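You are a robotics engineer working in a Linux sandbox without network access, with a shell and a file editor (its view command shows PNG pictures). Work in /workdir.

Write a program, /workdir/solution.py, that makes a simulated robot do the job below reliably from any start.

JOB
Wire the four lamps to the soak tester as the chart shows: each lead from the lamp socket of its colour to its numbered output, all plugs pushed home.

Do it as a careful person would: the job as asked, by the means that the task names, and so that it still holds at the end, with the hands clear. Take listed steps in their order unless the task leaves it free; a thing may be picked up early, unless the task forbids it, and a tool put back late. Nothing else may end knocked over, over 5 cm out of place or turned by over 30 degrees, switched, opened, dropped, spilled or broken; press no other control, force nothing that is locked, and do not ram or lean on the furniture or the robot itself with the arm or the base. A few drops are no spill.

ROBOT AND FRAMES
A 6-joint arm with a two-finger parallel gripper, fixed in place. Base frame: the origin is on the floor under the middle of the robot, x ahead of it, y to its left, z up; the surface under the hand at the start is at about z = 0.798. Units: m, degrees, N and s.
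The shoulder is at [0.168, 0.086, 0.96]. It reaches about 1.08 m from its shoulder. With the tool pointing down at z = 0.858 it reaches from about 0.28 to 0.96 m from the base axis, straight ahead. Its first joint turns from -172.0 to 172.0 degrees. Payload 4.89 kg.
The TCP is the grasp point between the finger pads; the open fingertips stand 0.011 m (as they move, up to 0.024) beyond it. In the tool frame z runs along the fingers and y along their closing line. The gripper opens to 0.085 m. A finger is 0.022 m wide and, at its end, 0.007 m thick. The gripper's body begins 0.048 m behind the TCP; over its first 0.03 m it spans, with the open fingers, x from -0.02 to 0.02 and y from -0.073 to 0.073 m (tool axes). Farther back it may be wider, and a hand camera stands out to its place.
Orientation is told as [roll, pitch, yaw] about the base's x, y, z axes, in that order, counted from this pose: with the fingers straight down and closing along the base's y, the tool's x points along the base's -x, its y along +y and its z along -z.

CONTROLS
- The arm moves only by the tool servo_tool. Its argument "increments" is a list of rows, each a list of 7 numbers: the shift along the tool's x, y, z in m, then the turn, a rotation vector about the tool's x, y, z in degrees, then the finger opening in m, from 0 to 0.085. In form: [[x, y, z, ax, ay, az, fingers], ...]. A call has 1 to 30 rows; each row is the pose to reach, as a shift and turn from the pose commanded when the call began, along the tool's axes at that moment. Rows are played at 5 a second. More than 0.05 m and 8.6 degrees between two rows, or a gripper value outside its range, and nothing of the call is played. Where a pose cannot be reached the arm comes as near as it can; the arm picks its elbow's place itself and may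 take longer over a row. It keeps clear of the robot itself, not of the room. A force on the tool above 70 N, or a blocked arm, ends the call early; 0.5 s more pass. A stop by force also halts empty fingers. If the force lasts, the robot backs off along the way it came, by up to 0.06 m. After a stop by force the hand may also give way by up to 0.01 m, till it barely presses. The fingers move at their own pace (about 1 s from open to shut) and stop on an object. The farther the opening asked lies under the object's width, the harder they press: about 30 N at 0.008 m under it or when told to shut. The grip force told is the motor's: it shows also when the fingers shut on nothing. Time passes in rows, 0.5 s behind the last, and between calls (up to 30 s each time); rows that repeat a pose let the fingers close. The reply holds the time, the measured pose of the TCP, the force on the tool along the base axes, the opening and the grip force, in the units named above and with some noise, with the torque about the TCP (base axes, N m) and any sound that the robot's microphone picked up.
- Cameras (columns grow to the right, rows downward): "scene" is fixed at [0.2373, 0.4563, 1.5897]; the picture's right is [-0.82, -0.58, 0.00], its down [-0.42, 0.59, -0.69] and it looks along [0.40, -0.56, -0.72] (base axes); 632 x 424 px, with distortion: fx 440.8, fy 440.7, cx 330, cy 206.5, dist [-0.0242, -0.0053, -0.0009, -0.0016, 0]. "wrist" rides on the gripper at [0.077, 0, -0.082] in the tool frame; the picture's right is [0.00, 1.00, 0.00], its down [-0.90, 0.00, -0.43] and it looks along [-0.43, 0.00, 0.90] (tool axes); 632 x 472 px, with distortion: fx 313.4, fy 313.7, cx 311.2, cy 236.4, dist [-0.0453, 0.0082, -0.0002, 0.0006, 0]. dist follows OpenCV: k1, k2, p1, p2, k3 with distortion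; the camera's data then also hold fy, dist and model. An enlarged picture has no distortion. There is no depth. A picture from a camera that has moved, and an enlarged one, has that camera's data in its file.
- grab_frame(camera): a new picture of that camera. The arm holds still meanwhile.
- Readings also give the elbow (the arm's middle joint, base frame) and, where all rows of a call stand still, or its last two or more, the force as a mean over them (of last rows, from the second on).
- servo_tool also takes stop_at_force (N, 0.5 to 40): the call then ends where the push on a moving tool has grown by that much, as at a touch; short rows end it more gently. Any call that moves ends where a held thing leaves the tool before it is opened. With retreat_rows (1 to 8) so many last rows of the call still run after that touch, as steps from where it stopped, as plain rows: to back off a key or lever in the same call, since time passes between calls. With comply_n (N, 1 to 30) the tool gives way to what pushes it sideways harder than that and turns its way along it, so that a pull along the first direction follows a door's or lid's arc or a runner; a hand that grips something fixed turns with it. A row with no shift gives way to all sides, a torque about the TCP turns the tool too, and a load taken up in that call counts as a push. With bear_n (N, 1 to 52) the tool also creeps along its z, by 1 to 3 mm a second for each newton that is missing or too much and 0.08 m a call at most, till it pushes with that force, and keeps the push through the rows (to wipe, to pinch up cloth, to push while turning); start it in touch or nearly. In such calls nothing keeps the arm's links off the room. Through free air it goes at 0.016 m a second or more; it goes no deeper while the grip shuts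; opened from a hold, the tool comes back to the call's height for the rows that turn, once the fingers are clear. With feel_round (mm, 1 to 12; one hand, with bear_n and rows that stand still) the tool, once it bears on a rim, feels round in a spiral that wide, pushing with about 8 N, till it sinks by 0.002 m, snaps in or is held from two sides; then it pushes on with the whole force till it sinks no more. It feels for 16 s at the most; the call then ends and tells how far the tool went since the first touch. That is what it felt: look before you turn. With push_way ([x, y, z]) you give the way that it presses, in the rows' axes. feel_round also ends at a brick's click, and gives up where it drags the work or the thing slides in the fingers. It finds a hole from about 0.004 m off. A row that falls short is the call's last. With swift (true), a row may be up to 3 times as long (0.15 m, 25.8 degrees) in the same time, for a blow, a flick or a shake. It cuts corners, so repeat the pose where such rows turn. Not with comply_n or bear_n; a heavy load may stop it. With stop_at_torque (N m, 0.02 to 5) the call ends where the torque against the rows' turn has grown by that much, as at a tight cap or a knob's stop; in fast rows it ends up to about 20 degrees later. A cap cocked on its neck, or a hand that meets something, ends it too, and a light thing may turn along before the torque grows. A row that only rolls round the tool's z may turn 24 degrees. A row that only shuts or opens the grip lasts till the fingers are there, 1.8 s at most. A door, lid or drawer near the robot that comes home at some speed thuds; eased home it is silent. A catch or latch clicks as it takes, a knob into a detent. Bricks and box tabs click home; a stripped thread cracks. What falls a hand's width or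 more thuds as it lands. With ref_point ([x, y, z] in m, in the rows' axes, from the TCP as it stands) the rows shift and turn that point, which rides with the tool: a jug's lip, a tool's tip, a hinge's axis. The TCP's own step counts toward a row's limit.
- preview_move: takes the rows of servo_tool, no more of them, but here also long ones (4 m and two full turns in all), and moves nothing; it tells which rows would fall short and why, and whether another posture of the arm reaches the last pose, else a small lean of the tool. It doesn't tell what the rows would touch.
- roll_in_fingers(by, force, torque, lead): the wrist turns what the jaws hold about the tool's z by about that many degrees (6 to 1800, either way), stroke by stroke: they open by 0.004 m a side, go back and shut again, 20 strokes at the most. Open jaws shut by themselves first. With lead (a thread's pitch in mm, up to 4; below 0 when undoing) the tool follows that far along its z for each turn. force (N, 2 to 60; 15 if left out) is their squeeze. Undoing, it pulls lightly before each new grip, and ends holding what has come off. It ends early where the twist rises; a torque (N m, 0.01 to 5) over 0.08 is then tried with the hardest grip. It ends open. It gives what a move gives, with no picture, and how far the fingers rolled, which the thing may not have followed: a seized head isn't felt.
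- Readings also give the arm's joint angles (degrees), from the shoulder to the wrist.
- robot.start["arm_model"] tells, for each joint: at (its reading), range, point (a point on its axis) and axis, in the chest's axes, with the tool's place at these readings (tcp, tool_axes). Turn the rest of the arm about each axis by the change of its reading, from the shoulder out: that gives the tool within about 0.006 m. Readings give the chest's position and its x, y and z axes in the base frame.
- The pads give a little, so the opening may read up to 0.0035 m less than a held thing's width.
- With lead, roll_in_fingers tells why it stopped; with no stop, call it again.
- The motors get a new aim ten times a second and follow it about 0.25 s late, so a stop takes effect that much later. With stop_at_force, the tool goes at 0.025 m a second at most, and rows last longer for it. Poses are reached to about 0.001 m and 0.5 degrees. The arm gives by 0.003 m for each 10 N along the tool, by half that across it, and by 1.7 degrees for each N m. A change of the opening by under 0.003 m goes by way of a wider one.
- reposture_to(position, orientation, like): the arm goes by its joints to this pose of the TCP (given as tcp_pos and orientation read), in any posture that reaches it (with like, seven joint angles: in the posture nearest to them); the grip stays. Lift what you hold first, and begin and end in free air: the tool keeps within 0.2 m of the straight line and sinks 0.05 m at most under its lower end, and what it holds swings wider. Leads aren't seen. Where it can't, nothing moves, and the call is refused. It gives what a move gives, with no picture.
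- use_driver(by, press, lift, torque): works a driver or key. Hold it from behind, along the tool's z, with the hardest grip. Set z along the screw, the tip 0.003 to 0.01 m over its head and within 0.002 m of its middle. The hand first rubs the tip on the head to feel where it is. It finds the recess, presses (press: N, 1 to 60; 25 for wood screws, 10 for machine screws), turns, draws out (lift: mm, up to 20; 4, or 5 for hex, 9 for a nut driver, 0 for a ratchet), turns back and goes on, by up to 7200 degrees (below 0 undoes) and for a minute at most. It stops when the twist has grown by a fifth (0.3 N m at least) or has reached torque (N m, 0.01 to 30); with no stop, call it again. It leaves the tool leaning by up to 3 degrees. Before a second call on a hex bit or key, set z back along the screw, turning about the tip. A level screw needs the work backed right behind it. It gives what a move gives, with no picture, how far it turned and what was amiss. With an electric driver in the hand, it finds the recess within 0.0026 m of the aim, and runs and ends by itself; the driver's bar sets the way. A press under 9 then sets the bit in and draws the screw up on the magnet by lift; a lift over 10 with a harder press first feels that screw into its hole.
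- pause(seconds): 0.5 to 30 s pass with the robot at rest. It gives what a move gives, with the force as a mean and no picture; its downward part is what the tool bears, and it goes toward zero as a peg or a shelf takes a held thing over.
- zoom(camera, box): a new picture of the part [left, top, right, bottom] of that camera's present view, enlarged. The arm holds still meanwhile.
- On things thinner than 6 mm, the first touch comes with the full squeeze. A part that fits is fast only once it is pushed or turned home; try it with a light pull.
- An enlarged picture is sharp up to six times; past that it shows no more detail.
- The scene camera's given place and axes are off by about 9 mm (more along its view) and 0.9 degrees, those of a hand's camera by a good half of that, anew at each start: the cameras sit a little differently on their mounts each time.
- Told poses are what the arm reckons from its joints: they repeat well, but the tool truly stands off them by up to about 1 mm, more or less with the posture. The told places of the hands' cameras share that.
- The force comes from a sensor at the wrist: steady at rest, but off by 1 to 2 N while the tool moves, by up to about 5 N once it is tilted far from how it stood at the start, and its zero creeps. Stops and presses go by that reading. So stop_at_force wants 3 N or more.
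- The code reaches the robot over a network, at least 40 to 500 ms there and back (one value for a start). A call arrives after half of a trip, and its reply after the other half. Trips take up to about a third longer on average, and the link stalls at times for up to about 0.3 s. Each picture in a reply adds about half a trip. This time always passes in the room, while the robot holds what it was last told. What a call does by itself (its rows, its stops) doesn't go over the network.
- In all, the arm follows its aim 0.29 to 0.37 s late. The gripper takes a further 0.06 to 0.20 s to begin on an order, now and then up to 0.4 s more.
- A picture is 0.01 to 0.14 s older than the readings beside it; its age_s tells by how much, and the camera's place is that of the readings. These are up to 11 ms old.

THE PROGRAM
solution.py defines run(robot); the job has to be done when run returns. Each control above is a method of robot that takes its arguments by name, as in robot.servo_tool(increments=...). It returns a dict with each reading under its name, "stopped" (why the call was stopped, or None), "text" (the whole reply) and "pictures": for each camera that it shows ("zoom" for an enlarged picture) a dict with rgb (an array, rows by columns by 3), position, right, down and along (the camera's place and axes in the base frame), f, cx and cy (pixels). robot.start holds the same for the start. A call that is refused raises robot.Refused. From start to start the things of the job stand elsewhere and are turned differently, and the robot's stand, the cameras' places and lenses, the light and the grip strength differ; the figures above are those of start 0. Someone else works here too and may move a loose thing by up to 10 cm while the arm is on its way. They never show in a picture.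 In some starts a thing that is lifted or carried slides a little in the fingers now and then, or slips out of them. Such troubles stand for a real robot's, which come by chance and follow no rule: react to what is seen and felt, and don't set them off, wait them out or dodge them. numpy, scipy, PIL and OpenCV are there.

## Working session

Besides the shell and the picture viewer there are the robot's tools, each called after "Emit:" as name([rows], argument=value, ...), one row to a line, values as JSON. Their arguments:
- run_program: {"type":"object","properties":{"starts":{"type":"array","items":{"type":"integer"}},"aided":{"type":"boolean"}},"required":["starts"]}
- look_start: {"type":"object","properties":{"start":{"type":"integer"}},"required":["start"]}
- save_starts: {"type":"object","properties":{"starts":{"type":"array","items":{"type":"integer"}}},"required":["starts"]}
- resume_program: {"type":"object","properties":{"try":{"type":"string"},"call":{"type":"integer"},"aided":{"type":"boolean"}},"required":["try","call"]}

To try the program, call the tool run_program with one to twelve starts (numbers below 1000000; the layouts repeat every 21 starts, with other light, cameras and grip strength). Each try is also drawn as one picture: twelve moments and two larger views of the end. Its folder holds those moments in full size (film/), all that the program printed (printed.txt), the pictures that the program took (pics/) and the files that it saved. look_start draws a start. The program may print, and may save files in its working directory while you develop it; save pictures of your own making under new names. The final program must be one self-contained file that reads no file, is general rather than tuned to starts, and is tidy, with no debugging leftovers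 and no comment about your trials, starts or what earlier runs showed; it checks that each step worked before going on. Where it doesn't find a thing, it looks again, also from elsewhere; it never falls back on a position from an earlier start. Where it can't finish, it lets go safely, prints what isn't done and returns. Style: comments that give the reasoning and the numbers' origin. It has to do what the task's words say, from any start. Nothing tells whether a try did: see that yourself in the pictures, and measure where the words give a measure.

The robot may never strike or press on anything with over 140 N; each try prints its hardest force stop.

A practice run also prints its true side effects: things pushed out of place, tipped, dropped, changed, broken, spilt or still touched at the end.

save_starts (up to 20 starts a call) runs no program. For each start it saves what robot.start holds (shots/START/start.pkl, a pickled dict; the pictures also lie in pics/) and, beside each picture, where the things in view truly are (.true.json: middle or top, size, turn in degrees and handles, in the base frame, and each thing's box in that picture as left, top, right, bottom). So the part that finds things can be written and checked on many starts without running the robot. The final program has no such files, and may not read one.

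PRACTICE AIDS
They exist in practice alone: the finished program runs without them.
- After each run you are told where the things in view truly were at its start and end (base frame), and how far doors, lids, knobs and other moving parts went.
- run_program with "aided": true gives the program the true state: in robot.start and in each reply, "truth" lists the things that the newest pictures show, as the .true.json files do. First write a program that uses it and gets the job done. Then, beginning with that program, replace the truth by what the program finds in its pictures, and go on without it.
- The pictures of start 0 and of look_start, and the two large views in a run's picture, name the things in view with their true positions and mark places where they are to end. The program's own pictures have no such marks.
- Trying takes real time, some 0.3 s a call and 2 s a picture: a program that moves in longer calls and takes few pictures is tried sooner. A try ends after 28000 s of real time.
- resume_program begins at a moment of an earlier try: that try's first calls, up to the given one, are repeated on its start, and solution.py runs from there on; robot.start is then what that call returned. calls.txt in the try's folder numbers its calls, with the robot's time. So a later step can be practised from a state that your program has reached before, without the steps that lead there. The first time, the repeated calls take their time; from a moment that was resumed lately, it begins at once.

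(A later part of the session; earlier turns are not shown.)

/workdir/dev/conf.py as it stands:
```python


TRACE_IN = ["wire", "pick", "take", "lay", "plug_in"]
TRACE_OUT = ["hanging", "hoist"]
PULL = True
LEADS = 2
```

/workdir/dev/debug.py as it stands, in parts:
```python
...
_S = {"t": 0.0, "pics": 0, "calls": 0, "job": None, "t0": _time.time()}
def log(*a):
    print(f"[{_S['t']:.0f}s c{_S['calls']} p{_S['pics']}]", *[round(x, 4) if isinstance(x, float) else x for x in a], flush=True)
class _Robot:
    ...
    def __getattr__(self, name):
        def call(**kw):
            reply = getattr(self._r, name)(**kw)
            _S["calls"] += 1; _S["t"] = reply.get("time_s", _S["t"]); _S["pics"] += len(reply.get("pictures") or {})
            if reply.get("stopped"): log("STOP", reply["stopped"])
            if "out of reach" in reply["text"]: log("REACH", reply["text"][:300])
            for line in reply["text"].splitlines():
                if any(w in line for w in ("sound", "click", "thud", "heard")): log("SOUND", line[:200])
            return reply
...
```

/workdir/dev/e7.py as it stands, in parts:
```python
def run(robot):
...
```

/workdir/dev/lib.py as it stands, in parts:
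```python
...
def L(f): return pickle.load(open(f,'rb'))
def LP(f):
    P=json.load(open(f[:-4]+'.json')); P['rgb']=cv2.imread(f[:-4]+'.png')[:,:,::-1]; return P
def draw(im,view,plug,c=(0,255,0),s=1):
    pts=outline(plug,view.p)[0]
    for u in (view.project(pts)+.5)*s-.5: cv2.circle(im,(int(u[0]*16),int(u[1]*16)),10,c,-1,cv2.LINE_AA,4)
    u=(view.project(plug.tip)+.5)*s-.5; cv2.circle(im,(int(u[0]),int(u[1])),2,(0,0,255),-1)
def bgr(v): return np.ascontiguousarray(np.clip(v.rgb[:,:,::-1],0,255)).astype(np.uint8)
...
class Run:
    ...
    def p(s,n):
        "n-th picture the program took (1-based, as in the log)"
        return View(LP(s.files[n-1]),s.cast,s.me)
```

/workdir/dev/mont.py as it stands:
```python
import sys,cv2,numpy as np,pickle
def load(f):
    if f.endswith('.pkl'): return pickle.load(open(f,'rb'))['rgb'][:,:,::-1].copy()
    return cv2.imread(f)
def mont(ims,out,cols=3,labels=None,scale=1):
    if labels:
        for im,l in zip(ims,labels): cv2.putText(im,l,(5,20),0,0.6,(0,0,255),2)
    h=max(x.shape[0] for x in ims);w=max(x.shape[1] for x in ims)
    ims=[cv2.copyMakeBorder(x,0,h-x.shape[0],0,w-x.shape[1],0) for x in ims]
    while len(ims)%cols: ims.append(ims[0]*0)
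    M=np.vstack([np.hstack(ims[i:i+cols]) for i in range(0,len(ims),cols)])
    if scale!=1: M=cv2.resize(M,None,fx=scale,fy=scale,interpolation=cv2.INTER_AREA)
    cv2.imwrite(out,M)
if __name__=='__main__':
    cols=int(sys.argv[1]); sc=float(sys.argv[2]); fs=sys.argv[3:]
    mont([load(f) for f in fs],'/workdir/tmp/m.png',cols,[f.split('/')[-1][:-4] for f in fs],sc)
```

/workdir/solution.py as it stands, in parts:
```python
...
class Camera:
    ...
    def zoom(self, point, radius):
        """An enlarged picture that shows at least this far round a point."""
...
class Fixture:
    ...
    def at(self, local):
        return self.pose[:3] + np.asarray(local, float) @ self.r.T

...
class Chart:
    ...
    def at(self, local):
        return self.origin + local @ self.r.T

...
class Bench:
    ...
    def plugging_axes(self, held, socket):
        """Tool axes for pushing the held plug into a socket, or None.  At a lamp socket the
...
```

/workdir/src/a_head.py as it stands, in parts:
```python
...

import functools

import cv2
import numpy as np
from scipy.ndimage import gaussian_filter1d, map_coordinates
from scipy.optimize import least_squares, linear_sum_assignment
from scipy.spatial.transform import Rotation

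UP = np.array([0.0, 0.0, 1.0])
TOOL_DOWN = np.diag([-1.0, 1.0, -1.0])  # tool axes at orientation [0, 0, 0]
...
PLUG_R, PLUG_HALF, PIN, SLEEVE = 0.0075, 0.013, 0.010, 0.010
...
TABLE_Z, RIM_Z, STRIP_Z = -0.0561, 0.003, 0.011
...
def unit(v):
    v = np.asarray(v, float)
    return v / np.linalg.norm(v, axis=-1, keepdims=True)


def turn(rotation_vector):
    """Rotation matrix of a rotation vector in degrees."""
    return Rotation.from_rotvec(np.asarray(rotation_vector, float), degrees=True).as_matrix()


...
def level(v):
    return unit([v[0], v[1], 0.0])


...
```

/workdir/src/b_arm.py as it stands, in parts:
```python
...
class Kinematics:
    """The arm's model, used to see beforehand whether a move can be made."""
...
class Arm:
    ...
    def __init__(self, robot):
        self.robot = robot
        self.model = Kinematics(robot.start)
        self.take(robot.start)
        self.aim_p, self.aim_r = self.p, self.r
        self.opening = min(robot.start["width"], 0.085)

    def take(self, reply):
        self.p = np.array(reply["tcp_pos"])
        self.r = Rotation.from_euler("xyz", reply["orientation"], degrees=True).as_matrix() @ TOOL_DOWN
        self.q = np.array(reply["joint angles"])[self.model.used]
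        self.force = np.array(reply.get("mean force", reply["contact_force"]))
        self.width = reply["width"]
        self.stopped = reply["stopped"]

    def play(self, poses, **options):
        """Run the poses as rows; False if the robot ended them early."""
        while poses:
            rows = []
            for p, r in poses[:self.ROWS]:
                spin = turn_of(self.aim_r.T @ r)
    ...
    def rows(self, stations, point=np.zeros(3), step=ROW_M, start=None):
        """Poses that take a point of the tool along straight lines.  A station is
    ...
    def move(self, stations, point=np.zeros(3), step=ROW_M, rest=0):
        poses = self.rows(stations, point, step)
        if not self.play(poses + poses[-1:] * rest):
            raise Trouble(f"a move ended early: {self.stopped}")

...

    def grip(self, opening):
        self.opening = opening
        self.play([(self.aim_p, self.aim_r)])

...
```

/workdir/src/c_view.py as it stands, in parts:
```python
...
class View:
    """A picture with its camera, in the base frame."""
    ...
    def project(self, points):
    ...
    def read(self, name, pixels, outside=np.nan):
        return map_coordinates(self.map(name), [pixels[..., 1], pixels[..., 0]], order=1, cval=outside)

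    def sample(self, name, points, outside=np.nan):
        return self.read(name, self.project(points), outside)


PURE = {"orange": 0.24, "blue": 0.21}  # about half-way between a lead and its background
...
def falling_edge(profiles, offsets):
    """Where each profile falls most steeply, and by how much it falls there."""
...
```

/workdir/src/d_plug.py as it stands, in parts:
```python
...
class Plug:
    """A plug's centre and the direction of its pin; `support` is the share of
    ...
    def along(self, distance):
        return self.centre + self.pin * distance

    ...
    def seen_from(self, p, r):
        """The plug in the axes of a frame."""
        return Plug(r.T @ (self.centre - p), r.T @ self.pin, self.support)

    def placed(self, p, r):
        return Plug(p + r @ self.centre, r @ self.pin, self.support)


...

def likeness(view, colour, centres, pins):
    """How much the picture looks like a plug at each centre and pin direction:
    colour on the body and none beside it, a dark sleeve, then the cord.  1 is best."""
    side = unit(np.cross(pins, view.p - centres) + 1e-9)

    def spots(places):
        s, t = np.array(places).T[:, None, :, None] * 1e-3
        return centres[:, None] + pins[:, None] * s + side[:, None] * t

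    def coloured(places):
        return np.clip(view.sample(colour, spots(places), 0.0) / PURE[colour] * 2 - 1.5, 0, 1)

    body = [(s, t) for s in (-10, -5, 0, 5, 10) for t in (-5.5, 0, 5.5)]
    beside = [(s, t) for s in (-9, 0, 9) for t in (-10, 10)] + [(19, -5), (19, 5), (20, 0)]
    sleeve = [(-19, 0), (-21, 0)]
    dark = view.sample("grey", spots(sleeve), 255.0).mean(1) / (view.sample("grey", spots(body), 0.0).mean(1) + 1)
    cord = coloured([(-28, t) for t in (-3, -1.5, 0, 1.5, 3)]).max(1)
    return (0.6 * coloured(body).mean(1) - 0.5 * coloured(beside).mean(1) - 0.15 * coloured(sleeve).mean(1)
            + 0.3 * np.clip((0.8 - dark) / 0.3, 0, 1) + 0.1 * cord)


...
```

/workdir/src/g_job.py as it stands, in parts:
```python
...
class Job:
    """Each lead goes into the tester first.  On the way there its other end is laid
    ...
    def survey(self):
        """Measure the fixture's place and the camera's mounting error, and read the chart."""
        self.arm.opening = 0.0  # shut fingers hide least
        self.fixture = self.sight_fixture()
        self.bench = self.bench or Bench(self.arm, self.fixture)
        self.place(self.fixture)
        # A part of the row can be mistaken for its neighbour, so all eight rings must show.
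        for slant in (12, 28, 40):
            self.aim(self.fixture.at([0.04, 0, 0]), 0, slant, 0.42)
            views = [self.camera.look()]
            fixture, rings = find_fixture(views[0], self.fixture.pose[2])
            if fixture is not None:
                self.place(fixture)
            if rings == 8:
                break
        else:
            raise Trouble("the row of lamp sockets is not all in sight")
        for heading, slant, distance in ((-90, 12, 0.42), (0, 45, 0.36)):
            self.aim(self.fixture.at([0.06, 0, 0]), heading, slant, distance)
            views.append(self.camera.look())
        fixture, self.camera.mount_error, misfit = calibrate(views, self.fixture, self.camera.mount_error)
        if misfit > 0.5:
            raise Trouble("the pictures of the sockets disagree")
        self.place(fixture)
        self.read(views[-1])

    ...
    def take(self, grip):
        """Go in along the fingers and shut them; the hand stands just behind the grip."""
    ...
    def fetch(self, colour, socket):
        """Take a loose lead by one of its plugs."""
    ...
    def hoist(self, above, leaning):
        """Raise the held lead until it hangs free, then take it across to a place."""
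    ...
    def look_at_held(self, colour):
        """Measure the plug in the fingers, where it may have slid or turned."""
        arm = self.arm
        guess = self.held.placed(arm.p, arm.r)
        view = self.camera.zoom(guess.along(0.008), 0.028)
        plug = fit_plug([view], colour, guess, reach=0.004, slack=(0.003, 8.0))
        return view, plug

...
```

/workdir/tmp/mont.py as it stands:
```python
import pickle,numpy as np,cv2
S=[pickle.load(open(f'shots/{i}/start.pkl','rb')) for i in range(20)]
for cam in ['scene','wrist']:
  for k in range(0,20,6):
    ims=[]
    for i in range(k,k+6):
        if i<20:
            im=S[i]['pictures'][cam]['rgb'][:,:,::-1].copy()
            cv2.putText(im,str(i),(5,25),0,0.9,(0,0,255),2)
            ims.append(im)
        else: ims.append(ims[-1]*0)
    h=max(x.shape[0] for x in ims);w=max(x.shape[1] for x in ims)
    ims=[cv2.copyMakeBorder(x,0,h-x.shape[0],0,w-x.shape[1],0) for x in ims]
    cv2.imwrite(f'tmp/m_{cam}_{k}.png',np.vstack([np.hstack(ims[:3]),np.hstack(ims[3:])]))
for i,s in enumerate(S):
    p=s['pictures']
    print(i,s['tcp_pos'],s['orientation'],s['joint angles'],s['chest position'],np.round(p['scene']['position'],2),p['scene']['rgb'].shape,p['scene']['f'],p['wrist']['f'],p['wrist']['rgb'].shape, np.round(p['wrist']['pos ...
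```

```bash
cd /workdir && cat > tmp/t6.py <<'EOF'
exec(open('/workdir/dev/lib.py').read())
def toolpose(run,view):
    P=LP(run.d+'/pics/000_wrist.png'); V=View(P)
    # start pose: tool down
    st=L(f'/workdir/shots/{int(run.d.split("start")[-1])}/start.pkl')
    r0=Rotation.from_euler('xyz',st['orientation'],degrees=True).as_matrix()@TOOL_DOWN; p0=np.array(st['tcp_pos'])
    lp,lr=r0.T@(V.told_p-p0), r0.T@V.told_r
    r=view.told_r@lr.T; return view.told_p-r@lp, r
held=Plug([-0.002788,0,0.022658],[np.sin(np.radians(42)),0,np.cos(np.radians(42))])
if __name__=='__main__':
  ims=[]
  for d,n,col in [('009_start3',9,'orange'),('009_start3',10,'orange'),('009_start3',17,'blue'),('009_start3',18,'blue'),('009_start0',12,'blue'),('009_start0',13,'blue')]:
    R=Run(d); v=R.p(n); p,r=toolpose(R,v); g=held.placed(p,r)
    near=unit((v.p-g.centre)-((v.p-g.centre)@g.pin)*g.pin); side=np.cross(g.pin,near)
    out=[]
    for sign in (1,-1):
        res=[]
        for lat in (-0.7,-0.5,0,0.5,0.7):
            offs=np.linspace(-0.002,0.002,81)
            pts=g.along(sign*PLUG_HALF)+PLUG_R*(near*np.sqrt(1-lat**2)+side*lat)+sign*g.pin*offs[:,None]
            e,f=falling_edge(v.sample(col,pts,0.0)[None],offs); res.append(e[0]*1e3)
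        out.append(np.round(res,2))
    w=[]
    for s in (0.0105,0.0115):
        offs=np.linspace(-0.002,0.002,81)
        w.append([falling_edge(v.sample(col,g.along(s)+sg*side*(PLUG_R+offs[:,None]),0.0)[None],offs)[0][0]*1e3 for sg in (1,-1)])
    print(d,n,'front',out[0],'rear',out[1],'sides',np.round(w,2).tolist())
    im=cv2.resize(bgr(v),None,fx=1.5,fy=1.5,interpolation=cv2.INTER_CUBIC); draw(im,v,g,s=1.5); ims.append(im[40:,280:680])
  mont(ims,'/workdir/tmp/m.png',3,None,1)
EOF
python3 tmp/t6.py
```

```text
009_start3 9 front [0.11 0.19 0.3  0.34 0.42] rear [0.21 0.44 0.33 0.33 0.33] sides [[0.49, -0.74], [0.49, -0.6]]
009_start3 10 front [0.19 0.25 0.33 0.47 0.46] rear [0.25 0.43 0.27 0.29 0.43] sides [[0.49, -0.67], [0.57, -0.63]]
009_start3 17 front [-0.16 -0.1   0.14  0.1   0.19] rear [0.53 0.82 0.5  0.55 0.72] sides [[0.44, -0.81], [0.49, -0.71]]
009_start3 18 front [-0.16 -0.08  0.03  0.15  0.18] rear [0.54 0.95 0.52 0.59 0.73] sides [[0.25, -0.74], [0.32, -0.73]]
009_start0 12 front [-0.78 -0.61 -0.36 -0.17 -0.01] rear [0.76 1.01 1.14 1.12 1.09] sides [[1.66, -1.18], [1.56, -1.29]]
009_start0 13 front [-0.76 -0.6  -0.42  1.18  0.02] rear [0.82 1.27 1.   0.99 1.03] sides [[1.6, -1.16], [1.56, -1.22]]
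```

View /workdir/tmp/m.png

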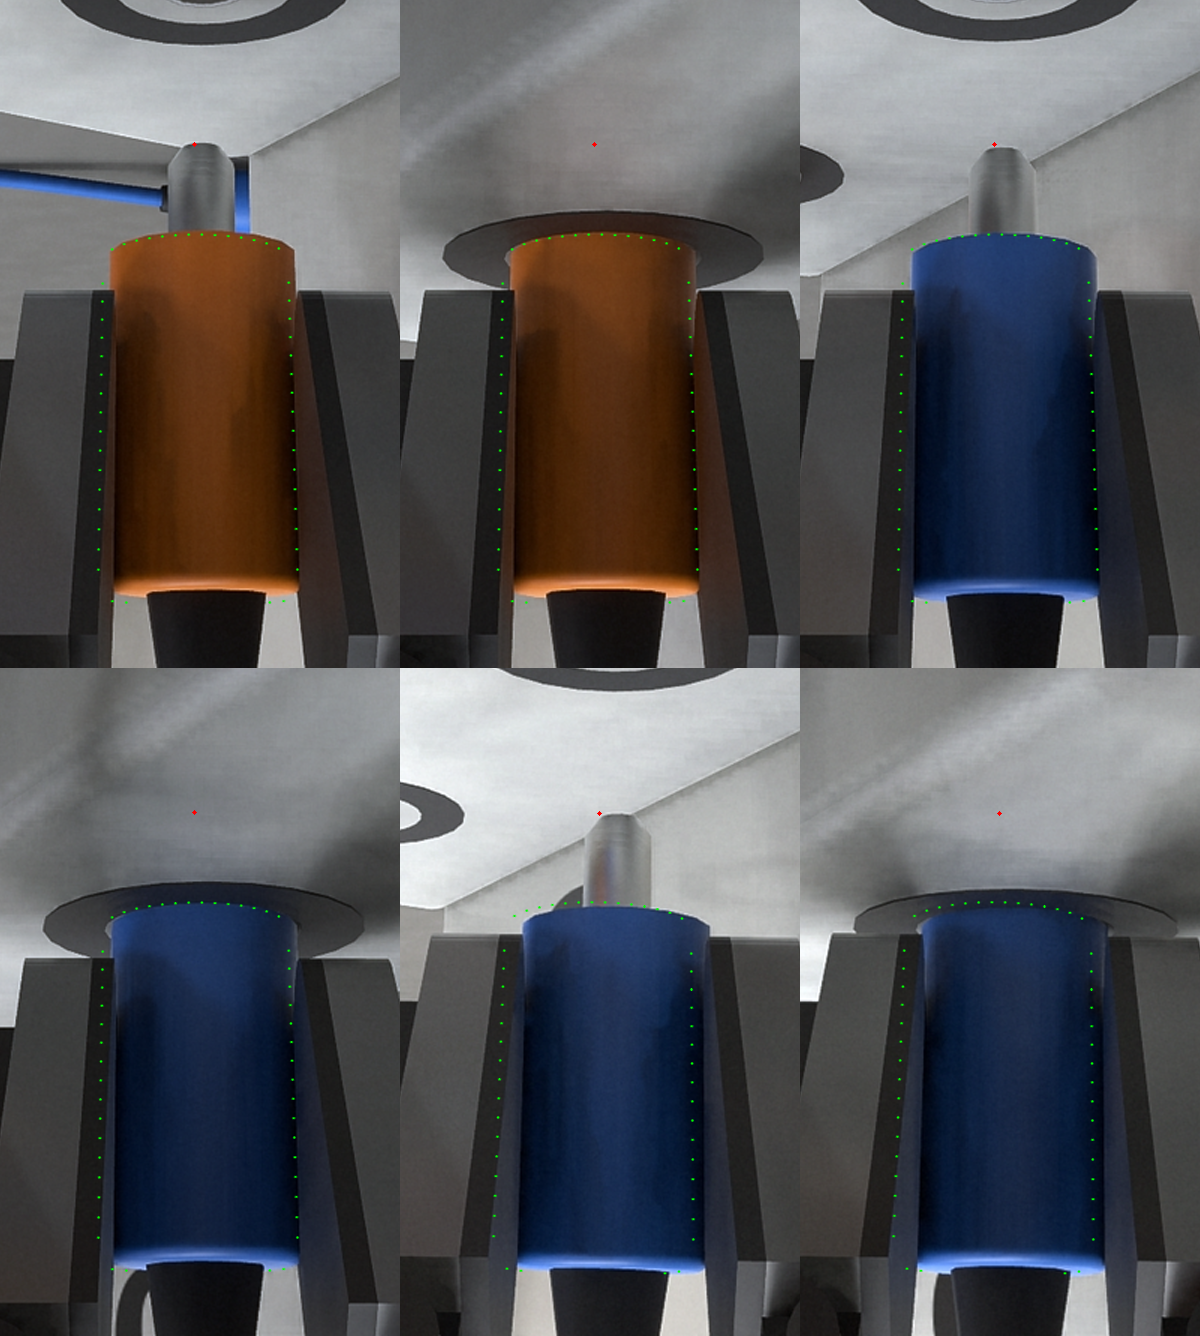

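```bash
cd /workdir && python3 - <<'EOF'
import re
s=open('src/b_arm.py').read()
s=s.replace('''        self.stopped = reply["stopped"]

    def play(self, poses, **options):
        """Run the poses as rows; False if the robot ended them early."""
        while poses:''','''        self.stopped = reply["stopped"]
        self.heard += re.findall(r"heard: (.*)", reply["text"])

    def play(self, poses, **options):
        """Run the poses as rows; False if the robot ended them early."""
        self.heard = []
        while poses:''')
s=s.replace('''        self.model = Kinematics(robot.start)
        self.take(robot.start)''','''        self.model = Kinematics(robot.start)
        self.heard = []  # the sounds during the last move
        self.take(robot.start)''')
s=s.replace('''    def grip(self, opening):''','''    def glide(self, places, point, step=0.04):
        """Take a point of the tool through places without setting a hanging lead swinging:
        the path is averaged twice over the swing's period of 0.9 s, which is 4.5 rows."""
        path = np.array([p for p, _ in self.rows([(place, self.aim_r) for place in places], point, step)])
        period = np.array([0.25, 1, 1, 1, 1, 0.25]) / 4.5
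        steps = convolve(np.diff(path, axis=0, prepend=[self.aim_p]), np.convolve(period, period)[:, None])
        self.move([(p, self.aim_r) for p in self.aim_p + np.cumsum(steps, axis=0)])

    def grip(self, opening):''')
open('src/b_arm.py','w').write(s)
s=open('src/a_head.py').read()
s=s.replace("import functools\n","import functools\nimport re\n").replace("from scipy.spatial.transform","from scipy.signal import convolve\nfrom scipy.spatial.transform")
open('src/a_head.py','w').write(s)
s=open('src/g_job.py').read()
s=s.replace("for heading, slant, distance in ((-90, 12, 0.42), (0, 45, 0.36)):","for heading, slant, distance in ((-90, 12, 0.42), (-75, 45, 0.19), (0, 45, 0.36)):")
open('src/g_job.py','w').write(s)
EOF
cat > dev/e8.py <<'EOF'


def run(robot):
    job = Job(robot); _S["job"] = job
    job.survey(); arm, fx, bench = job.arm, job.fixture, job.bench
    T = 11; mouth = fx.sockets[T]
    job.fetch("orange", T)
    c = job.held.centre
    final = bench.plugging_axes(job.held, T); h = level(final[:, 2]); log("h", h @ fx.r)
    job.look_at_held("orange")
    def snap(name):
        held = job.held.placed(arm.p, arm.r).centre
        job.camera.zoom(held + 0.045 * h - 0.22 * UP, 0.08)
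        r = _S["reply"]
        free = [t for t in r["truth"] if "orange plug" in t["name"] and t["centre"][2] > 0.76 and np.linalg.norm(t["centre"] - held) > 0.05]
        log(name, round(r["time_s"] - r["pictures"]["zoom"]["age_s"], 3), [((np.array(t["centre"]) - held) @ fx.r * 1e3, t["tilt"]) for t in free])
        return (np.array(free[0]["centre"]) - held) if free else None
    R = turn(np.cross(UP, h) * 42) @ final
    target = fx.at([-0.12, 0.035, STRIP_Z + PLUG_R]); hang = 0.045 * h - 0.222 * UP
    above = np.r_[(target - hang)[:2], fx.pose[2] + 0.30]
    job.hoist(above, lambda t: R)
    for wait in (0, 2, 3, 5):
        if wait: robot.pause(seconds=wait)
        for _ in range(4): snap("hang")
    for rep in range(2):
        arm.move([(above + 0.04 * fx.x - 0.03 * fx.y, R), (above, R)], c, rest=1)
        for _ in range(3): snap("shaken")
        down = target + (0.0155 - 0.010) * UP - hang
        arm.move([(down, R)], c, step=0.015, rest=5)
        snap("down"); got = snap("down")
        if got is None: continue
        over = down + (got - hang) * [1, 1, 0]
        arm.move([(over, R), (over + 0.03 * UP, R)], c, step=0.015)
        for _ in range(4): snap("lifted")
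        arm.glide([above], c)
        for _ in range(4): snap("glided")
EOF
sed -i 's/_S\["calls"\] += 1;/_S["reply"] = reply; _S["calls"] += 1;/' dev/debug.py
cat src/*.py dev/conf.py dev/e8.py dev/debug.py > solution.py; python3 -c "compile(open('solution.py').read(),'s','exec')"; python3 -c "
import pickle; s=pickle.load(open('shots/0/start.pkl','rb')); print(s.keys()); print(s['pictures']['wrist'].keys()); print(s['text'][:300])"
```

```text
dict_keys(['stopped', 'text', 'time_s', 'tcp_pos', 'orientation', 'contact_force', 'moment', 'width', 'finger_force', 'joint angles', 'elbow', 'chest position', 'chest axes', 'pictures', 'arm_model'])
dict_keys(['position', 'right', 'down', 'along', 'f', 'cx', 'cy', 'fy', 'dist', 'model', 'age_s', 'rgb'])
time_s: 0.0
tcp_pos: [0.5165, -0.3536, 1.0471]
orientation: [0.0, 0.0, 0.0]
contact_force: [0.0, 0.0, 0.0]
moment: [0.0, 0.0, 0.0]
width: 0.0853
finger_force: 0.0
joint angles: [-51.2, 10.8, 0.0, 92.2, 103.0, 90.0, -51.2]
elbow: [0.1149, -0.0581, 1.3779]
chest position: [-0.0001, 0.0001, 0.9599]
che
```

Emit:
run_program(starts=[0,4], aided=true)

```text
start 0: the program crashed; ended at 39 s after 21 calls; force stops 0; side effects: sk orange lead0 a is still touched; picture: runs/011_start0/film.png
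truly, at the start (base frame, m): orange test lead middle [0.624, 0.036, 0.743]; orange plug middle [0.477, 0.023, 0.747], turned -79.0 degrees; orange plug middle [0.77, 0.027, 0.747], turned -95.0 degrees; blue test lead middle [0.605, -0.558, 0.743]; blue plug middle [0.458, -0.551, 0.747], turned -93.0 degrees; orange test lead middle [0.532, 0.064, 0.743]; orange plug middle [0.388, 0.059, 0.747], turned -87.0 degrees; orange plug middle [0.676, 0.067, 0.747], turned -89.0 degrees; blue test lead middle [0.663, -0.628, 0.743]; blue plug middle [0.52, -0.609, 0.747], turned -97.0 degrees; blue plug middle [0.806, -0.644, 0.747], turned -95.0 degrees; orange test lead middle [0.54, 0.122, 0.743]; orange plug middle [0.394, 0.115, 0.747], turned -88.0 degrees; orange plug middle [0.687, 0.127, 0.747], turned -88.0 degrees; blue test lead middle [0.571, -0.627, 0.745]; blue plug middle [0.426, -0.644, 0.747], turned -88.0 degrees
truly, at the end (base frame, m): orange test lead middle [0.48, -0.244, 1.024]; orange plug middle [0.452, -0.185, 1.096], turned -145.0 degrees; orange plug middle [0.486, -0.267, 0.881], turned -158.0 degrees; blue test lead middle [0.605, -0.558, 0.743]; blue plug middle [0.458, -0.551, 0.747], turned -93.0 degrees; orange test lead middle [0.532, 0.064, 0.743]; orange plug middle [0.388, 0.059, 0.747], turned -87.0 degrees; orange plug middle [0.676, 0.067, 0.747], turned -89.0 degrees; blue test lead middle [0.663, -0.628, 0.743]; blue plug middle [0.52, -0.609, 0.747], turned -97.0 degrees; blue plug middle [0.806, -0.644, 0.747], turned -95.0 degrees; orange test lead middle [0.54, 0.122, 0.743]; orange plug middle [0.394, 0.115, 0.747], turned -88.0 degrees; orange plug middle [0.687, 0.127, 0.747], turned -88.0 degrees; blue test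 lead middle [0.571, -0.627, 0.745]; blue plug middle [0.426, -0.644, 0.747], turned -88.0 degrees
[14s c9 p5] CAL [0.59457, -0.25905, 0.79453, -0.01827] [0.00021, 0.00177, -0.00245, 0.25785, -0.64712, -0.6924] [1.018176555633545, 1.0064325332641602, 0.9744448661804199]
[17s c11 p6] CHART {10: 0, 8: 1, 9: 2, 12: 3, 11: 4, 14: 5, 15: 6, 13: 7} [ 0.176  0.018 -0.056] -7.6052
[21s c13 p7] > pick Grip(c=[-0.119  0.283 -0.049] pin=[-0.983 -0.183  0.   ] cost=0.0 held=[-2.788 -0.    22.658] 42) orange 11
[28s c16 p8] > take Grip(c=[-0.119  0.283 -0.049] pin=[-0.982 -0.189  0.   ] cost=0.0 held=[-2.788  0.    22.658] 42)
[32s c18 p8] h [ 0.5   -0.866  0.   ]
[39s c20 p9] < hoist 35
[39s c21 p10] END real 61
Traceback (most recent call last):
  File "solution.py", line 1418, in run
    try: _run(_Robot(robot))
         ~~~~^^^^^^^^^^^^^^^
  File "solution.py", line 1359, in run
    for _ in range(4): snap("hang")
                       ~~~~^^^^^^^^
  File "solution.py", line 1351, in snap
    log(name, round(r["time_s"] - r["pictures"]["zoom"]["age_s"], 3), [((np.array(t["centre"]) - held) @ fx.r * 1e3, t["tilt"]) for t in free])
                    ~^^^^^^^^^^
KeyError: 'time_s'

start 4: the program crashed; ended at 43 s after 21 calls; force stops 0; side effects: sk orange lead1 a is still touched; picture: runs/011_start4/film.png
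truly, at the start (base frame, m): orange test lead middle [0.49, 0.128, 0.743]; orange plug middle [0.343, 0.128, 0.747], turned -89.0 degrees; orange plug middle [0.637, 0.13, 0.747], turned -87.0 degrees; blue test lead middle [0.578, -0.465, 0.743]; blue plug middle [0.432, -0.478, 0.747], turned -85.0 degrees; blue plug middle [0.725, -0.451, 0.747], turned -85.0 degrees; orange test lead middle [0.606, 0.139, 0.743]; orange plug middle [0.463, 0.151, 0.747], turned -94.0 degrees; orange plug middle [0.749, 0.127, 0.747], turned -95.0 degrees; blue test lead middle [0.495, -0.488, 0.743]; blue plug middle [0.352, -0.496, 0.747], turned -86.0 degrees; blue plug middle [0.639, -0.478, 0.747], turned -86.0 degrees; orange test lead middle [0.551, 0.193, 0.743]; orange plug middle [0.405, 0.213, 0.747], turned -98.0 degrees; orange plug middle [0.696, 0.172, 0.747], turned -98.0 degrees; blue test lead middle [0.55, -0.555, 0.743]
truly, at the end (base frame, m): orange test lead middle [0.49, 0.128, 0.743]; orange plug middle [0.343, 0.129, 0.748], turned -90.0 degrees; orange plug middle [0.637, 0.131, 0.748], turned -87.0 degrees; blue test lead middle [0.578, -0.465, 0.743]; blue plug middle [0.432, -0.478, 0.747], turned -85.0 degrees; blue plug middle [0.725, -0.451, 0.747], turned -85.0 degrees; orange test lead middle [0.423, -0.127, 1.024]; orange plug middle [0.402, -0.086, 1.097], turned -157.0 degrees; orange plug middle [0.418, -0.121, 0.882], turned -146.0 degrees; blue test lead middle [0.495, -0.488, 0.743]; blue plug middle [0.352, -0.496, 0.747], turned -86.0 degrees; blue plug middle [0.639, -0.478, 0.747], turned -86.0 degrees; orange test lead middle [0.551, 0.193, 0.743]; orange plug middle [0.405, 0.213, 0.747], turned -98.0 degrees; orange plug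 middle [0.696, 0.172, 0.747], turned -98.0 degrees; blue test lead middle [0.55, -0.555, 0.743]
[16s c9 p5] CAL [0.54506, -0.15898, 0.7949, 0.29616] [-0.00044, 0.00091, 0.00157, -0.84395, -0.24173, -0.33855] [1.0698003768920898, 1.0112614631652832, 0.9190062284469604]
[19s c11 p6] CHART {10: 0, 8: 1, 9: 2, 12: 3, 11: 4, 14: 5, 15: 6, 13: 7} [ 0.218 -0.003 -0.056] -7.4146
[23s c13 p7] > pick Grip(c=[-0.082  0.312 -0.049] pin=[-0.997  0.074  0.   ] cost=0.0 held=[-2.788  0.    22.658] 42) orange 11
[31s c16 p8] > take Grip(c=[-0.082  0.311 -0.049] pin=[-0.998  0.069  0.   ] cost=0.0 held=[-2.788 -0.    22.658] 42)
[35s c18 p8] h [ 0.5   -0.866  0.   ]
[42s c20 p9] < hoist 35
[42s c21 p10] END real 64
Traceback (most recent call last):
  File "solution.py", line 1418, in run
    try: _run(_Robot(robot))
         ~~~~^^^^^^^^^^^^^^^
  File "solution.py", line 1359, in run
    for _ in range(4): snap("hang")
                       ~~~~^^^^^^^^
  File "solution.py", line 1351, in snap
    log(name, round(r["time_s"] - r["pictures"]["zoom"]["age_s"], 3), [((np.array(t["centre"]) - held) @ fx.r * 1e3, t["tilt"]) for t in free])
                    ~^^^^^^^^^^
KeyError: 'time_s'
```

```bash
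cd /workdir && sed -i 's/log(name, round(r\["time_s"\] - r\["pictures"\]\["zoom"\]\["age_s"\], 3),/log(name, r["pictures"]["zoom"]["age_s"],/' dev/e8.py && cat src/*.py dev/conf.py dev/e8.py dev/debug.py > solution.py
```

```text
(no output)
```

Emit:
run_program(starts=[0,4], aided=true)

```text
start 0: the program ran to its end; ended at 85 s after 73 calls; force stops 0; side effects: sk orange lead0 a is still touched; picture: runs/012_start0/film.png
truly, at the start (base frame, m): orange test lead middle [0.624, 0.036, 0.743]; orange plug middle [0.477, 0.023, 0.747], turned -79.0 degrees; orange plug middle [0.77, 0.027, 0.747], turned -95.0 degrees; blue test lead middle [0.605, -0.558, 0.743]; blue plug middle [0.458, -0.551, 0.747], turned -93.0 degrees; orange test lead middle [0.532, 0.064, 0.743]; orange plug middle [0.388, 0.059, 0.747], turned -87.0 degrees; orange plug middle [0.676, 0.067, 0.747], turned -89.0 degrees; blue test lead middle [0.663, -0.628, 0.743]; blue plug middle [0.52, -0.609, 0.747], turned -97.0 degrees; blue plug middle [0.806, -0.644, 0.747], turned -95.0 degrees; orange test lead middle [0.54, 0.122, 0.743]; orange plug middle [0.394, 0.115, 0.747], turned -88.0 degrees; orange plug middle [0.687, 0.127, 0.747], turned -88.0 degrees; blue test lead middle [0.571, -0.627, 0.745]; blue plug middle [0.426, -0.644, 0.747], turned -88.0 degrees
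truly, at the end (base frame, m): orange test lead middle [0.479, -0.231, 1.018]; orange plug middle [0.452, -0.185, 1.096], turned -144.0 degrees; orange plug middle [0.484, -0.239, 0.874], turned -158.0 degrees; blue test lead middle [0.605, -0.558, 0.743]; blue plug middle [0.458, -0.551, 0.747], turned -93.0 degrees; orange test lead middle [0.532, 0.064, 0.743]; orange plug middle [0.388, 0.059, 0.747], turned -87.0 degrees; orange plug middle [0.676, 0.067, 0.747], turned -89.0 degrees; blue test lead middle [0.663, -0.628, 0.743]; blue plug middle [0.52, -0.609, 0.747], turned -97.0 degrees; blue plug middle [0.806, -0.644, 0.747], turned -95.0 degrees; orange test lead middle [0.54, 0.122, 0.743]; orange plug middle [0.394, 0.115, 0.747], turned -88.0 degrees; orange plug middle [0.687, 0.127, 0.747], turned -88.0 degrees; blue test lead middle [0.571, -0.627, 0.745]; blue plug middle [0.426, -0.644, 0.747], turned -88.0 degrees
.049 [(array([  28.915,  -84.546, -216.007]), 4)]
[49s c31 p18] hang 0.046 [(array([  33.905,  -55.544, -220.007]), 3)]
[49s c32 p19] hang 0.031 [(array([  33.905,  -55.544, -220.007]), 3)]
[49s c33 p20] hang 0.029 [(array([  33.905,  -55.544, -220.007]), 3)]
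[49s c34 p21] hang 0.047 [(array([  33.905,  -55.544, -220.007]), 3)]
[56s c36 p22] hang 0.042 [(array([  33.905,  -55.544, -220.007]), 3)]
[56s c37 p23] hang 0.05 [(array([  33.905,  -55.544, -220.007]), 3)]
[56s c38 p24] hang 0.035 [(array([  33.905,  -55.544, -220.007]), 3)]
[56s c39 p25] hang 0.043 [(array([  33.905,  -55.544, -220.007]), 3)]
[59s c41 p26] shaken 0.049 [(array([  28.706,  -58.646, -220.407]), 2)]
[59s c42 p27] shaken 0.047 [(array([  80.717,  -91.628, -206.407]), 13)]
[59s c43 p28] shaken 0.021 [(array([  20.699,  -38.649, -221.407]), 8)]
[63s c45 p29] down 0.034 [(array([  29.907,  -62.245, -219.707]), 1)]
[63s c46 p30] down 0.039 [(array([  38.907,  -62.242, -219.707]), 3)]
[65s c48 p31] lifted 0.044 [(array([  23.899,  -39.047, -221.307]), 7)]
[65s c49 p32] lifted 0.042 [(array([  31.91 ,  -72.045, -218.307]), 1)]
[65s c50 p33] lifted 0.051 [(array([  40.909,  -67.042, -218.307]), 2)]
[65s c51 p34] lifted 0.025 [(array([  31.899,  -38.045, -221.307]), 7)]
[70s c53 p35] glided 0.049 [(array([  36.306,  -59.443, -220.307]), 2)]
[70s c54 p36] glided 0.034 [(array([  27.302,  -47.446, -221.307]), 5)]
[70s c55 p37] glided 0.042 [(array([  32.305,  -56.445, -220.307]), 3)]
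[70s c56 p38] glided 0.04 [(array([  37.307,  -62.443, -219.307]), 2)]
[73s c58 p39] shaken 0.026 [(array([  31.307,  -61.145, -220.107]), 1)]
[73s c59 p40] shaken 0.024 [(array([  78.317,  -91.129, -208.107]), 13)]
[73s c60 p41] shaken 0.032 [(array([  15.297,  -32.15 , -222.107]), 9)]
[76s c62 p42] down 0.031 [(array([  28.207,  -62.446, -219.607]), 1)]
[76s c63 p43] down 0.049 [(array([  28.207,  -63.446, -219.607]), 2)]
[79s c65 p44] lifted 0.035 [(array([  28.7  ,  -41.946, -221.807]), 6)]
[79s c66 p45] lifted 0.033 [(array([  30.709,  -67.945, -219.807]), 0)]
[79s c67 p46] lifted 0.041 [(array([  35.708,  -64.943, -219.807]), 2)]
[79s c68 p47] lifted 0.049 [(array([  32.702,  -48.944, -221.807]), 4)]
[84s c70 p48] glided 0.05 [(array([  32.204,  -54.545, -220.607]), 3)]
[84s c71 p49] glided 0.048 [(array([  32.204,  -54.545, -220.607]), 3)]
[84s c72 p50] glided 0.036 [(array([  32.204,  -54.545, -220.607]), 3)]
[84s c73 p51] glided 0.021 [(array([  32.204,  -54.545, -220.607]), 3)]
[84s c73 p51] END real 203

start 4: the program ran to its end; ended at 95 s after 73 calls; force stops 0; side effects: sk orange lead1 a is still touched; picture: runs/012_start4/film.png
truly, at the start (base frame, m): orange test lead middle [0.49, 0.128, 0.743]; orange plug middle [0.343, 0.128, 0.747], turned -89.0 degrees; orange plug middle [0.637, 0.13, 0.747], turned -87.0 degrees; blue test lead middle [0.578, -0.465, 0.743]; blue plug middle [0.432, -0.478, 0.747], turned -85.0 degrees; blue plug middle [0.725, -0.451, 0.747], turned -85.0 degrees; orange test lead middle [0.606, 0.139, 0.743]; orange plug middle [0.463, 0.151, 0.747], turned -94.0 degrees; orange plug middle [0.749, 0.127, 0.747], turned -95.0 degrees; blue test lead middle [0.495, -0.488, 0.743]; blue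 plug middle [0.352, -0.496, 0.747], turned -86.0 degrees; blue plug middle [0.639, -0.478, 0.747], turned -86.0 degrees; orange test lead middle [0.551, 0.193, 0.743]; orange plug middle [0.405, 0.213, 0.747], turned -98.0 degrees; orange plug middle [0.696, 0.172, 0.747], turned -98.0 degrees; blue test lead middle [0.55, -0.555, 0.743]
truly, at the end (base frame, m): orange test lead middle [0.49, 0.128, 0.743]; orange plug middle [0.343, 0.129, 0.748], turned -89.0 degrees; orange plug middle [0.637, 0.131, 0.748], turned -87.0 degrees; blue test lead middle [0.578, -0.465, 0.743]; blue plug middle [0.432, -0.478, 0.747], turned -85.0 degrees; blue plug middle [0.725, -0.451, 0.747], turned -85.0 degrees; orange test lead middle [0.428, -0.133, 1.024]; orange plug middle [0.402, -0.087, 1.097], turned -157.0 degrees; orange plug middle [0.433, -0.142, 0.882], turned -143.0 degrees; blue test lead middle [0.495, -0.488, 0.743]; blue plug middle [0.352, -0.496, 0.747], turned -86.0 degrees; blue plug middle [0.639, -0.478, 0.747], turned -86.0 degrees; orange test lead middle [0.551, 0.193, 0.743]; orange plug middle [0.405, 0.213, 0.747], turned -98.0 degrees; orange plug middle [0.696, 0.172, 0.747], turned -98.0 degrees; blue test lead middle [0.55, -0.555, 0.743]
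0.024 [(array([  36.861,  -76.272, -209.533]), 2)]
[53s c31 p18] hang 0.049 [(array([  31.945,  -58.249, -212.533]), 3)]
[53s c32 p19] hang 0.048 [(array([  31.945,  -58.249, -212.533]), 3)]
[53s c33 p20] hang 0.037 [(array([  31.945,  -58.249, -212.533]), 3)]
[53s c34 p21] hang 0.045 [(array([  31.945,  -58.249, -212.533]), 3)]
[60s c36 p22] hang 0.035 [(array([  31.945,  -58.249, -212.533]), 3)]
[60s c37 p23] hang 0.04 [(array([  31.945,  -58.249, -212.533]), 3)]
[60s c38 p24] hang 0.056 [(array([  31.945,  -58.249, -212.533]), 3)]
[60s c39 p25] hang 0.028 [(array([  31.945,  -58.249, -212.533]), 3)]
[64s c41 p26] shaken 0.041 [(array([  45.463,  -73.583, -209.444]), 4)]
[64s c42 p27] shaken 0.023 [(array([  49.505,  -64.601, -210.444]), 4)]
[64s c43 p28] shaken 0.049 [(array([  -8.336,  -30.332, -212.444]), 14)]
[69s c45 p29] down 0.04 [(array([  31.044,  -56.115, -211.544]), 6)]
[69s c46 p30] down 0.042 [(array([  27.983,  -69.101, -211.544]), 1)]
[72s c48 p31] lifted 0.038 [(array([  29.526,  -59.908, -212.644]), 2)]
[72s c49 p32] lifted 0.03 [(array([  30.545,  -55.913, -213.644]), 3)]
[72s c50 p33] lifted 0.056 [(array([  30.545,  -55.913, -213.644]), 3)]
[72s c51 p34] lifted 0.055 [(array([  30.545,  -55.913, -213.644]), 3)]
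[77s c53 p35] glided 0.051 [(array([  30.538,  -57.413, -213.544]), 3)]
[77s c54 p36] glided 0.044 [(array([  30.538,  -57.413, -213.544]), 3)]
[77s c55 p37] glided 0.029 [(array([  30.538,  -57.413, -213.544]), 3)]
[77s c56 p38] glided 0.047 [(array([  30.538,  -57.413, -213.544]), 3)]
[81s c58 p39] shaken 0.048 [(array([  58.819,  -82.945, -206.644]), 8)]
[81s c59 p40] shaken 0.03 [(array([  32.973,  -49.824, -213.644]), 5)]
[81s c60 p41] shaken 0.035 [(array([  -3.971,  -37.652, -213.644]), 11)]
[85s c62 p42] down 0.053 [(array([  35.56 ,  -52.736, -211.744]), 5)]
[85s c63 p43] down 0.032 [(array([  34.555,  -53.732, -211.744]), 6)]
[88s c65 p44] lifted 0.049 [(array([  26.986,  -47.096, -213.844]), 5)]
[88s c66 p45] lifted 0.051 [(array([  32.916,  -62.124, -212.844]), 1)]
[88s c67 p46] lifted 0.036 [(array([  28.953,  -54.106, -213.844]), 3)]
[88s c68 p47] lifted 0.048 [(array([  29.949,  -55.11 , -213.844]), 3)]
[93s c70 p48] glided 0.045 [(array([  30.443,  -56.313, -213.244]), 3)]
[93s c71 p49] glided 0.044 [(array([  30.443,  -56.313, -213.244]), 3)]
[93s c72 p50] glided 0.036 [(array([  30.443,  -56.313, -213.244]), 3)]
[93s c73 p51] glided 0.051 [(array([  30.443,  -56.313, -213.244]), 3)]
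[93s c73 p51] END real 212
```

```bash
cd /workdir && grep hang runs/012_start0/printed.txt | head -9; grep hang runs/012_start4/printed.txt | head -9; sed -n 20,32p runs/012_start0/calls.txt; python3 - <<'EOF'
exec(open('/workdir/dev/lib.py').read())
ims=[bgr(Run(d).p(n)) for d in ('012_start0','012_start4') for n in (9,10,22)]
mont(ims,'/workdir/tmp/m.png',3,None,0.7)
EOF
```

```text
[40s c21 p10] hang 0.022 [(array([  29.918,  -95.545, -213.007]), 6)]
[40s c22 p11] hang 0.043 [(array([  56.906,  -59.536, -216.007]), 6)]
[40s c23 p12] hang 0.028 [(array([  37.894,  -24.543, -219.007]), 11)]
[40s c24 p13] hang 0.026 [(array([  15.909,  -68.55 , -218.007]), 4)]
[44s c26 p14] hang 0.022 [(array([  39.907,  -61.542, -219.007]), 3)]
[44s c27 p15] hang 0.02 [(array([  40.895,  -28.542, -220.007]), 10)]
[44s c28 p16] hang 0.051 [(array([  28.906,  -59.546, -220.007]), 2)]
[44s c29 p17] hang 0.049 [(array([  28.915,  -84.546, -216.007]), 4)]
[49s c31 p18] hang 0.046 [(array([  33.905,  -55.544, -220.007]), 3)]
[42s c21 p10] hang 0.054 [(array([  28.805,  -88.234, -206.533]), 4)]
[42s c22 p11] hang 0.056 [(array([  34.108,  -23.258, -211.533]), 12)]
[42s c23 p12] hang 0.038 [(array([  40.801,  -89.29 , -205.533]), 5)]
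[42s c24 p13] hang 0.054 [(array([  21.941,  -59.202, -211.533]), 4)]
[47s c26 p14] hang 0.038 [(array([  45.861,  -76.314, -208.533]), 4)]
[47s c27 p15] hang 0.044 [(array([  17.945,  -58.184, -212.533]), 5)]
[47s c28 p16] hang 0.036 [(array([  37.001,  -46.272, -212.533]), 6)]
[47s c29 p17] hang 0.024 [(array([  36.861,  -76.272, -209.533]), 2)]
[53s c31 p18] hang 0.049 [(array([  31.945,  -58.249, -212.533]), 3)]
20 39.5 s servo_tool
21 39.7 s zoom
22 40.0 s zoom
23 40.4 s zoom
24 40.7 s zoom
25 43.5 s pause
26 43.7 s zoom
27 44.1 s zoom
28 44.4 s zoom
29 44.7 s zoom
30 48.6 s pause
31 48.8 s zoom
32 49.1 s zoom
```

View /workdir/tmp/m.png

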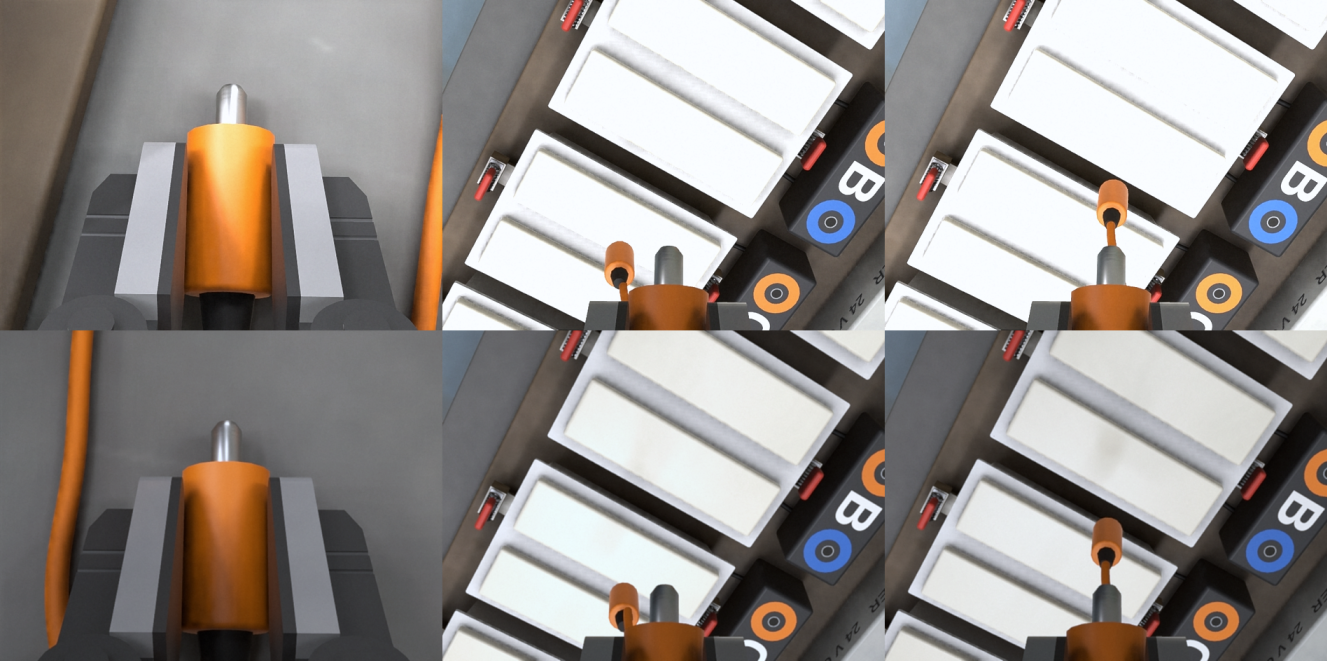

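```bash
cd /workdir && python3 - <<'EOF'
s=open('src/d_plug.py').read()
s=s.replace('''def likeness(view''','''def fit_held(view, colour, plug):
    """The gripped plug, which may have slid or turned between the pads; None if it is not
    to be seen.  The pads shade its sides, so its two ends are used: their places tell the
    slide, their distance apart the depth, and the curves of their rims the tilt."""
    near = unit(np.cross(plug.pin, np.cross(view.p - plug.centre, plug.pin)))
    side = np.cross(plug.pin, near)
    steps = np.linspace(-0.032, 0.032, 321)
    line = plug.centre + PLUG_R * near + steps[:, None] * plug.pin
    runs, _ = label(np.median([view.sample(colour, line + t * side, 0.0) for t in (-0.002, 0, 0.002)], axis=0)
                    > 0.8 * PURE[colour])
    body = steps[runs == 1 + np.bincount(runs, minlength=2)[1:].argmax()]
    if not 0.017 < len(body) * 2e-4 < 0.033:
        return None
    plug = Plug(plug.along(body.mean()), plug.pin)
    offsets = np.linspace(-0.002, 0.002, 61)
    flanks = [falling_edge(np.mean([view.sample(colour, plug.along(s) + sign * side * (PLUG_R + offsets[:, None]), 0.0)
                                    for s in (-0.0118, 0.011, 0.0118)], axis=0), offsets)[0] for sign in (1, -1)]
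    plug = Plug(plug.centre + side * (flanks[0] - flanks[1]) / 2, plug.pin)
    lateral = np.linspace(-0.85, 0.85, 11)[:, None]

    def rims(x):
        centre, pin = plug.along(x[0]) + x[1] * near, turn(side * x[2]) @ plug.pin
        arc = np.cross(side, pin) * np.sqrt(1 - lateral ** 2)
        # The colour seems to reach 0.2 mm past each end.  The eye sees the far rim of a face
        # that is turned to it; at the back, the foot of the sleeve (radius 4.75 mm) hides that.
        front, back = (centre + sign * (PLUG_HALF + 0.0002) * pin for sign in (1, -1))
        facing = (view.p - back) @ pin < 0
        return view.project(np.vstack([
            front + PLUG_R * (side * lateral - arc * np.sign((view.p - front) @ pin)),
            back + 0.00475 * side * lateral + (0.00475 * arc if facing else np.cross(side, pin) * np.sqrt(
                PLUG_R ** 2 - (0.00475 * lateral) ** 2))]))

    x, scale = np.zeros(3), view.scale(plug.centre)
    ahead = unit(view.project(plug.tip) - view.project(plug.centre)) * np.repeat([1, -1], 11)[:, None]
    for span in (0.004, 0.0015):
        offsets = np.linspace(-span, span, 61) * scale
        edge, fall = falling_edge(view.read(colour, rims(x)[:, None] + ahead[:, None] * offsets[:, None], 0.0), offsets)
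        seen = rims(x) + ahead * edge[:, None]
        x = least_squares(lambda x: np.r_[((rims(x) - seen) * ahead).sum(1) * (fall > 0.05) / (1.2e-4 * scale),
                                          x[1] / 0.003, x[2] / 8], x, loss="soft_l1", x_scale=[1e-3, 1e-3, 3]).x
    return Plug(plug.along(x[0]) + x[1] * near, turn(side * x[2]) @ plug.pin)


def likeness(view''')
open('src/d_plug.py','w').write(s)
s=open('src/a_head.py').read()
s=s.replace("gaussian_filter1d, map_coordinates","gaussian_filter1d, label, map_coordinates")
open('src/a_head.py','w').write(s)
EOF
cat > tmp/t7.py <<'EOF'
exec(open('/workdir/tmp/t6.py').read().split("if __name__")[0])
for d,n,col in [('009_start3',9,'orange'),('009_start3',17,'blue'),('009_start3',18,'blue'),('009_start0',12,'blue'),('012_start0',9,'orange'),('012_start4',9,'orange')]:
    R=Run(d); v=R.p(n); p,r=toolpose(R,v)
    for dz,dx,tilt in ((0,0,0),(0.004,0.002,10),(-0.004,-0.003,-15)):
        g=Plug(held.centre+[dx,0,dz],turn([0,tilt,0])@held.pin).placed(p,r)
        t=time.time(); f=fit_held(v,col,g); t=time.time()-t
        if f is None: print(d,n,None); continue
        f=f.seen_from(p,r); acr=np.cross([0,1,0],held.pin)
        print(d,n,'slide %.2f depth %.2f y %.2f tilt %.1f  tipdepth %.2f'%((f.centre-held.centre)@held.pin*1e3,(f.centre-held.centre)@acr*1e3,f.centre[1]*1e3,np.degrees(np.arcsin(f.pin@acr)),(f.tip-held.tip)@acr*1e3),round(t,2))
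EOF
python3 tmp/t7.py
```

```text
009_start3 9 slide 0.12 depth -0.10 y 0.51 tilt -0.0  tipdepth -0.12 0.01
009_start3 9 slide 0.11 depth -0.09 y 0.48 tilt -0.1  tipdepth -0.11 0.01
009_start3 9 slide 0.12 depth -0.13 y 1.07 tilt -0.1  tipdepth -0.17 0.01
009_start3 17 slide -0.18 depth -0.08 y 0.53 tilt -1.1  tipdepth -0.50 0.01
009_start3 17 slide -0.13 depth -0.19 y 0.57 tilt -0.7  tipdepth -0.46 0.01
009_start3 17 slide -0.29 depth 0.19 y 0.38 tilt -2.0  tipdepth -0.63 0.01
009_start3 18 slide -0.22 depth 0.06 y 0.52 tilt -1.1  tipdepth -0.39 0.01
009_start3 18 slide -0.16 depth -0.09 y 0.54 tilt -0.6  tipdepth -0.32 0.01
009_start3 18 slide -0.22 depth 0.04 y 1.06 tilt -1.0  tipdepth -0.37 0.01
009_start0 12 slide -0.42 depth 0.09 y 1.29 tilt 2.6  tipdepth 1.13 0.01
009_start0 12 slide -0.39 depth 0.03 y 1.31 tilt 2.9  tipdepth 1.21 0.01
009_start0 12 slide -0.37 depth -0.01 y 0.60 tilt 3.0  tipdepth 1.20 0.01
012_start0 9 slide 0.37 depth 0.39 y 1.31 tilt 0.4  tipdepth 0.54 0.01
012_start0 9 slide 0.52 depth 0.07 y 1.46 tilt 1.6  tipdepth 0.70 0.01
012_start0 9 slide 0.31 depth 0.51 y 1.28 tilt -0.1  tipdepth 0.48 0.01
012_start4 9 slide -0.60 depth -1.42 y 0.57 tilt 0.8  tipdepth -1.11 0.01
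012_start4 9 slide -0.92 depth -0.52 y 0.58 tilt -0.2  tipdepth -0.60 0.01
012_start4 9 slide -1.01 depth -0.32 y 0.59 tilt -0.9  tipdepth -0.69 0.01
```

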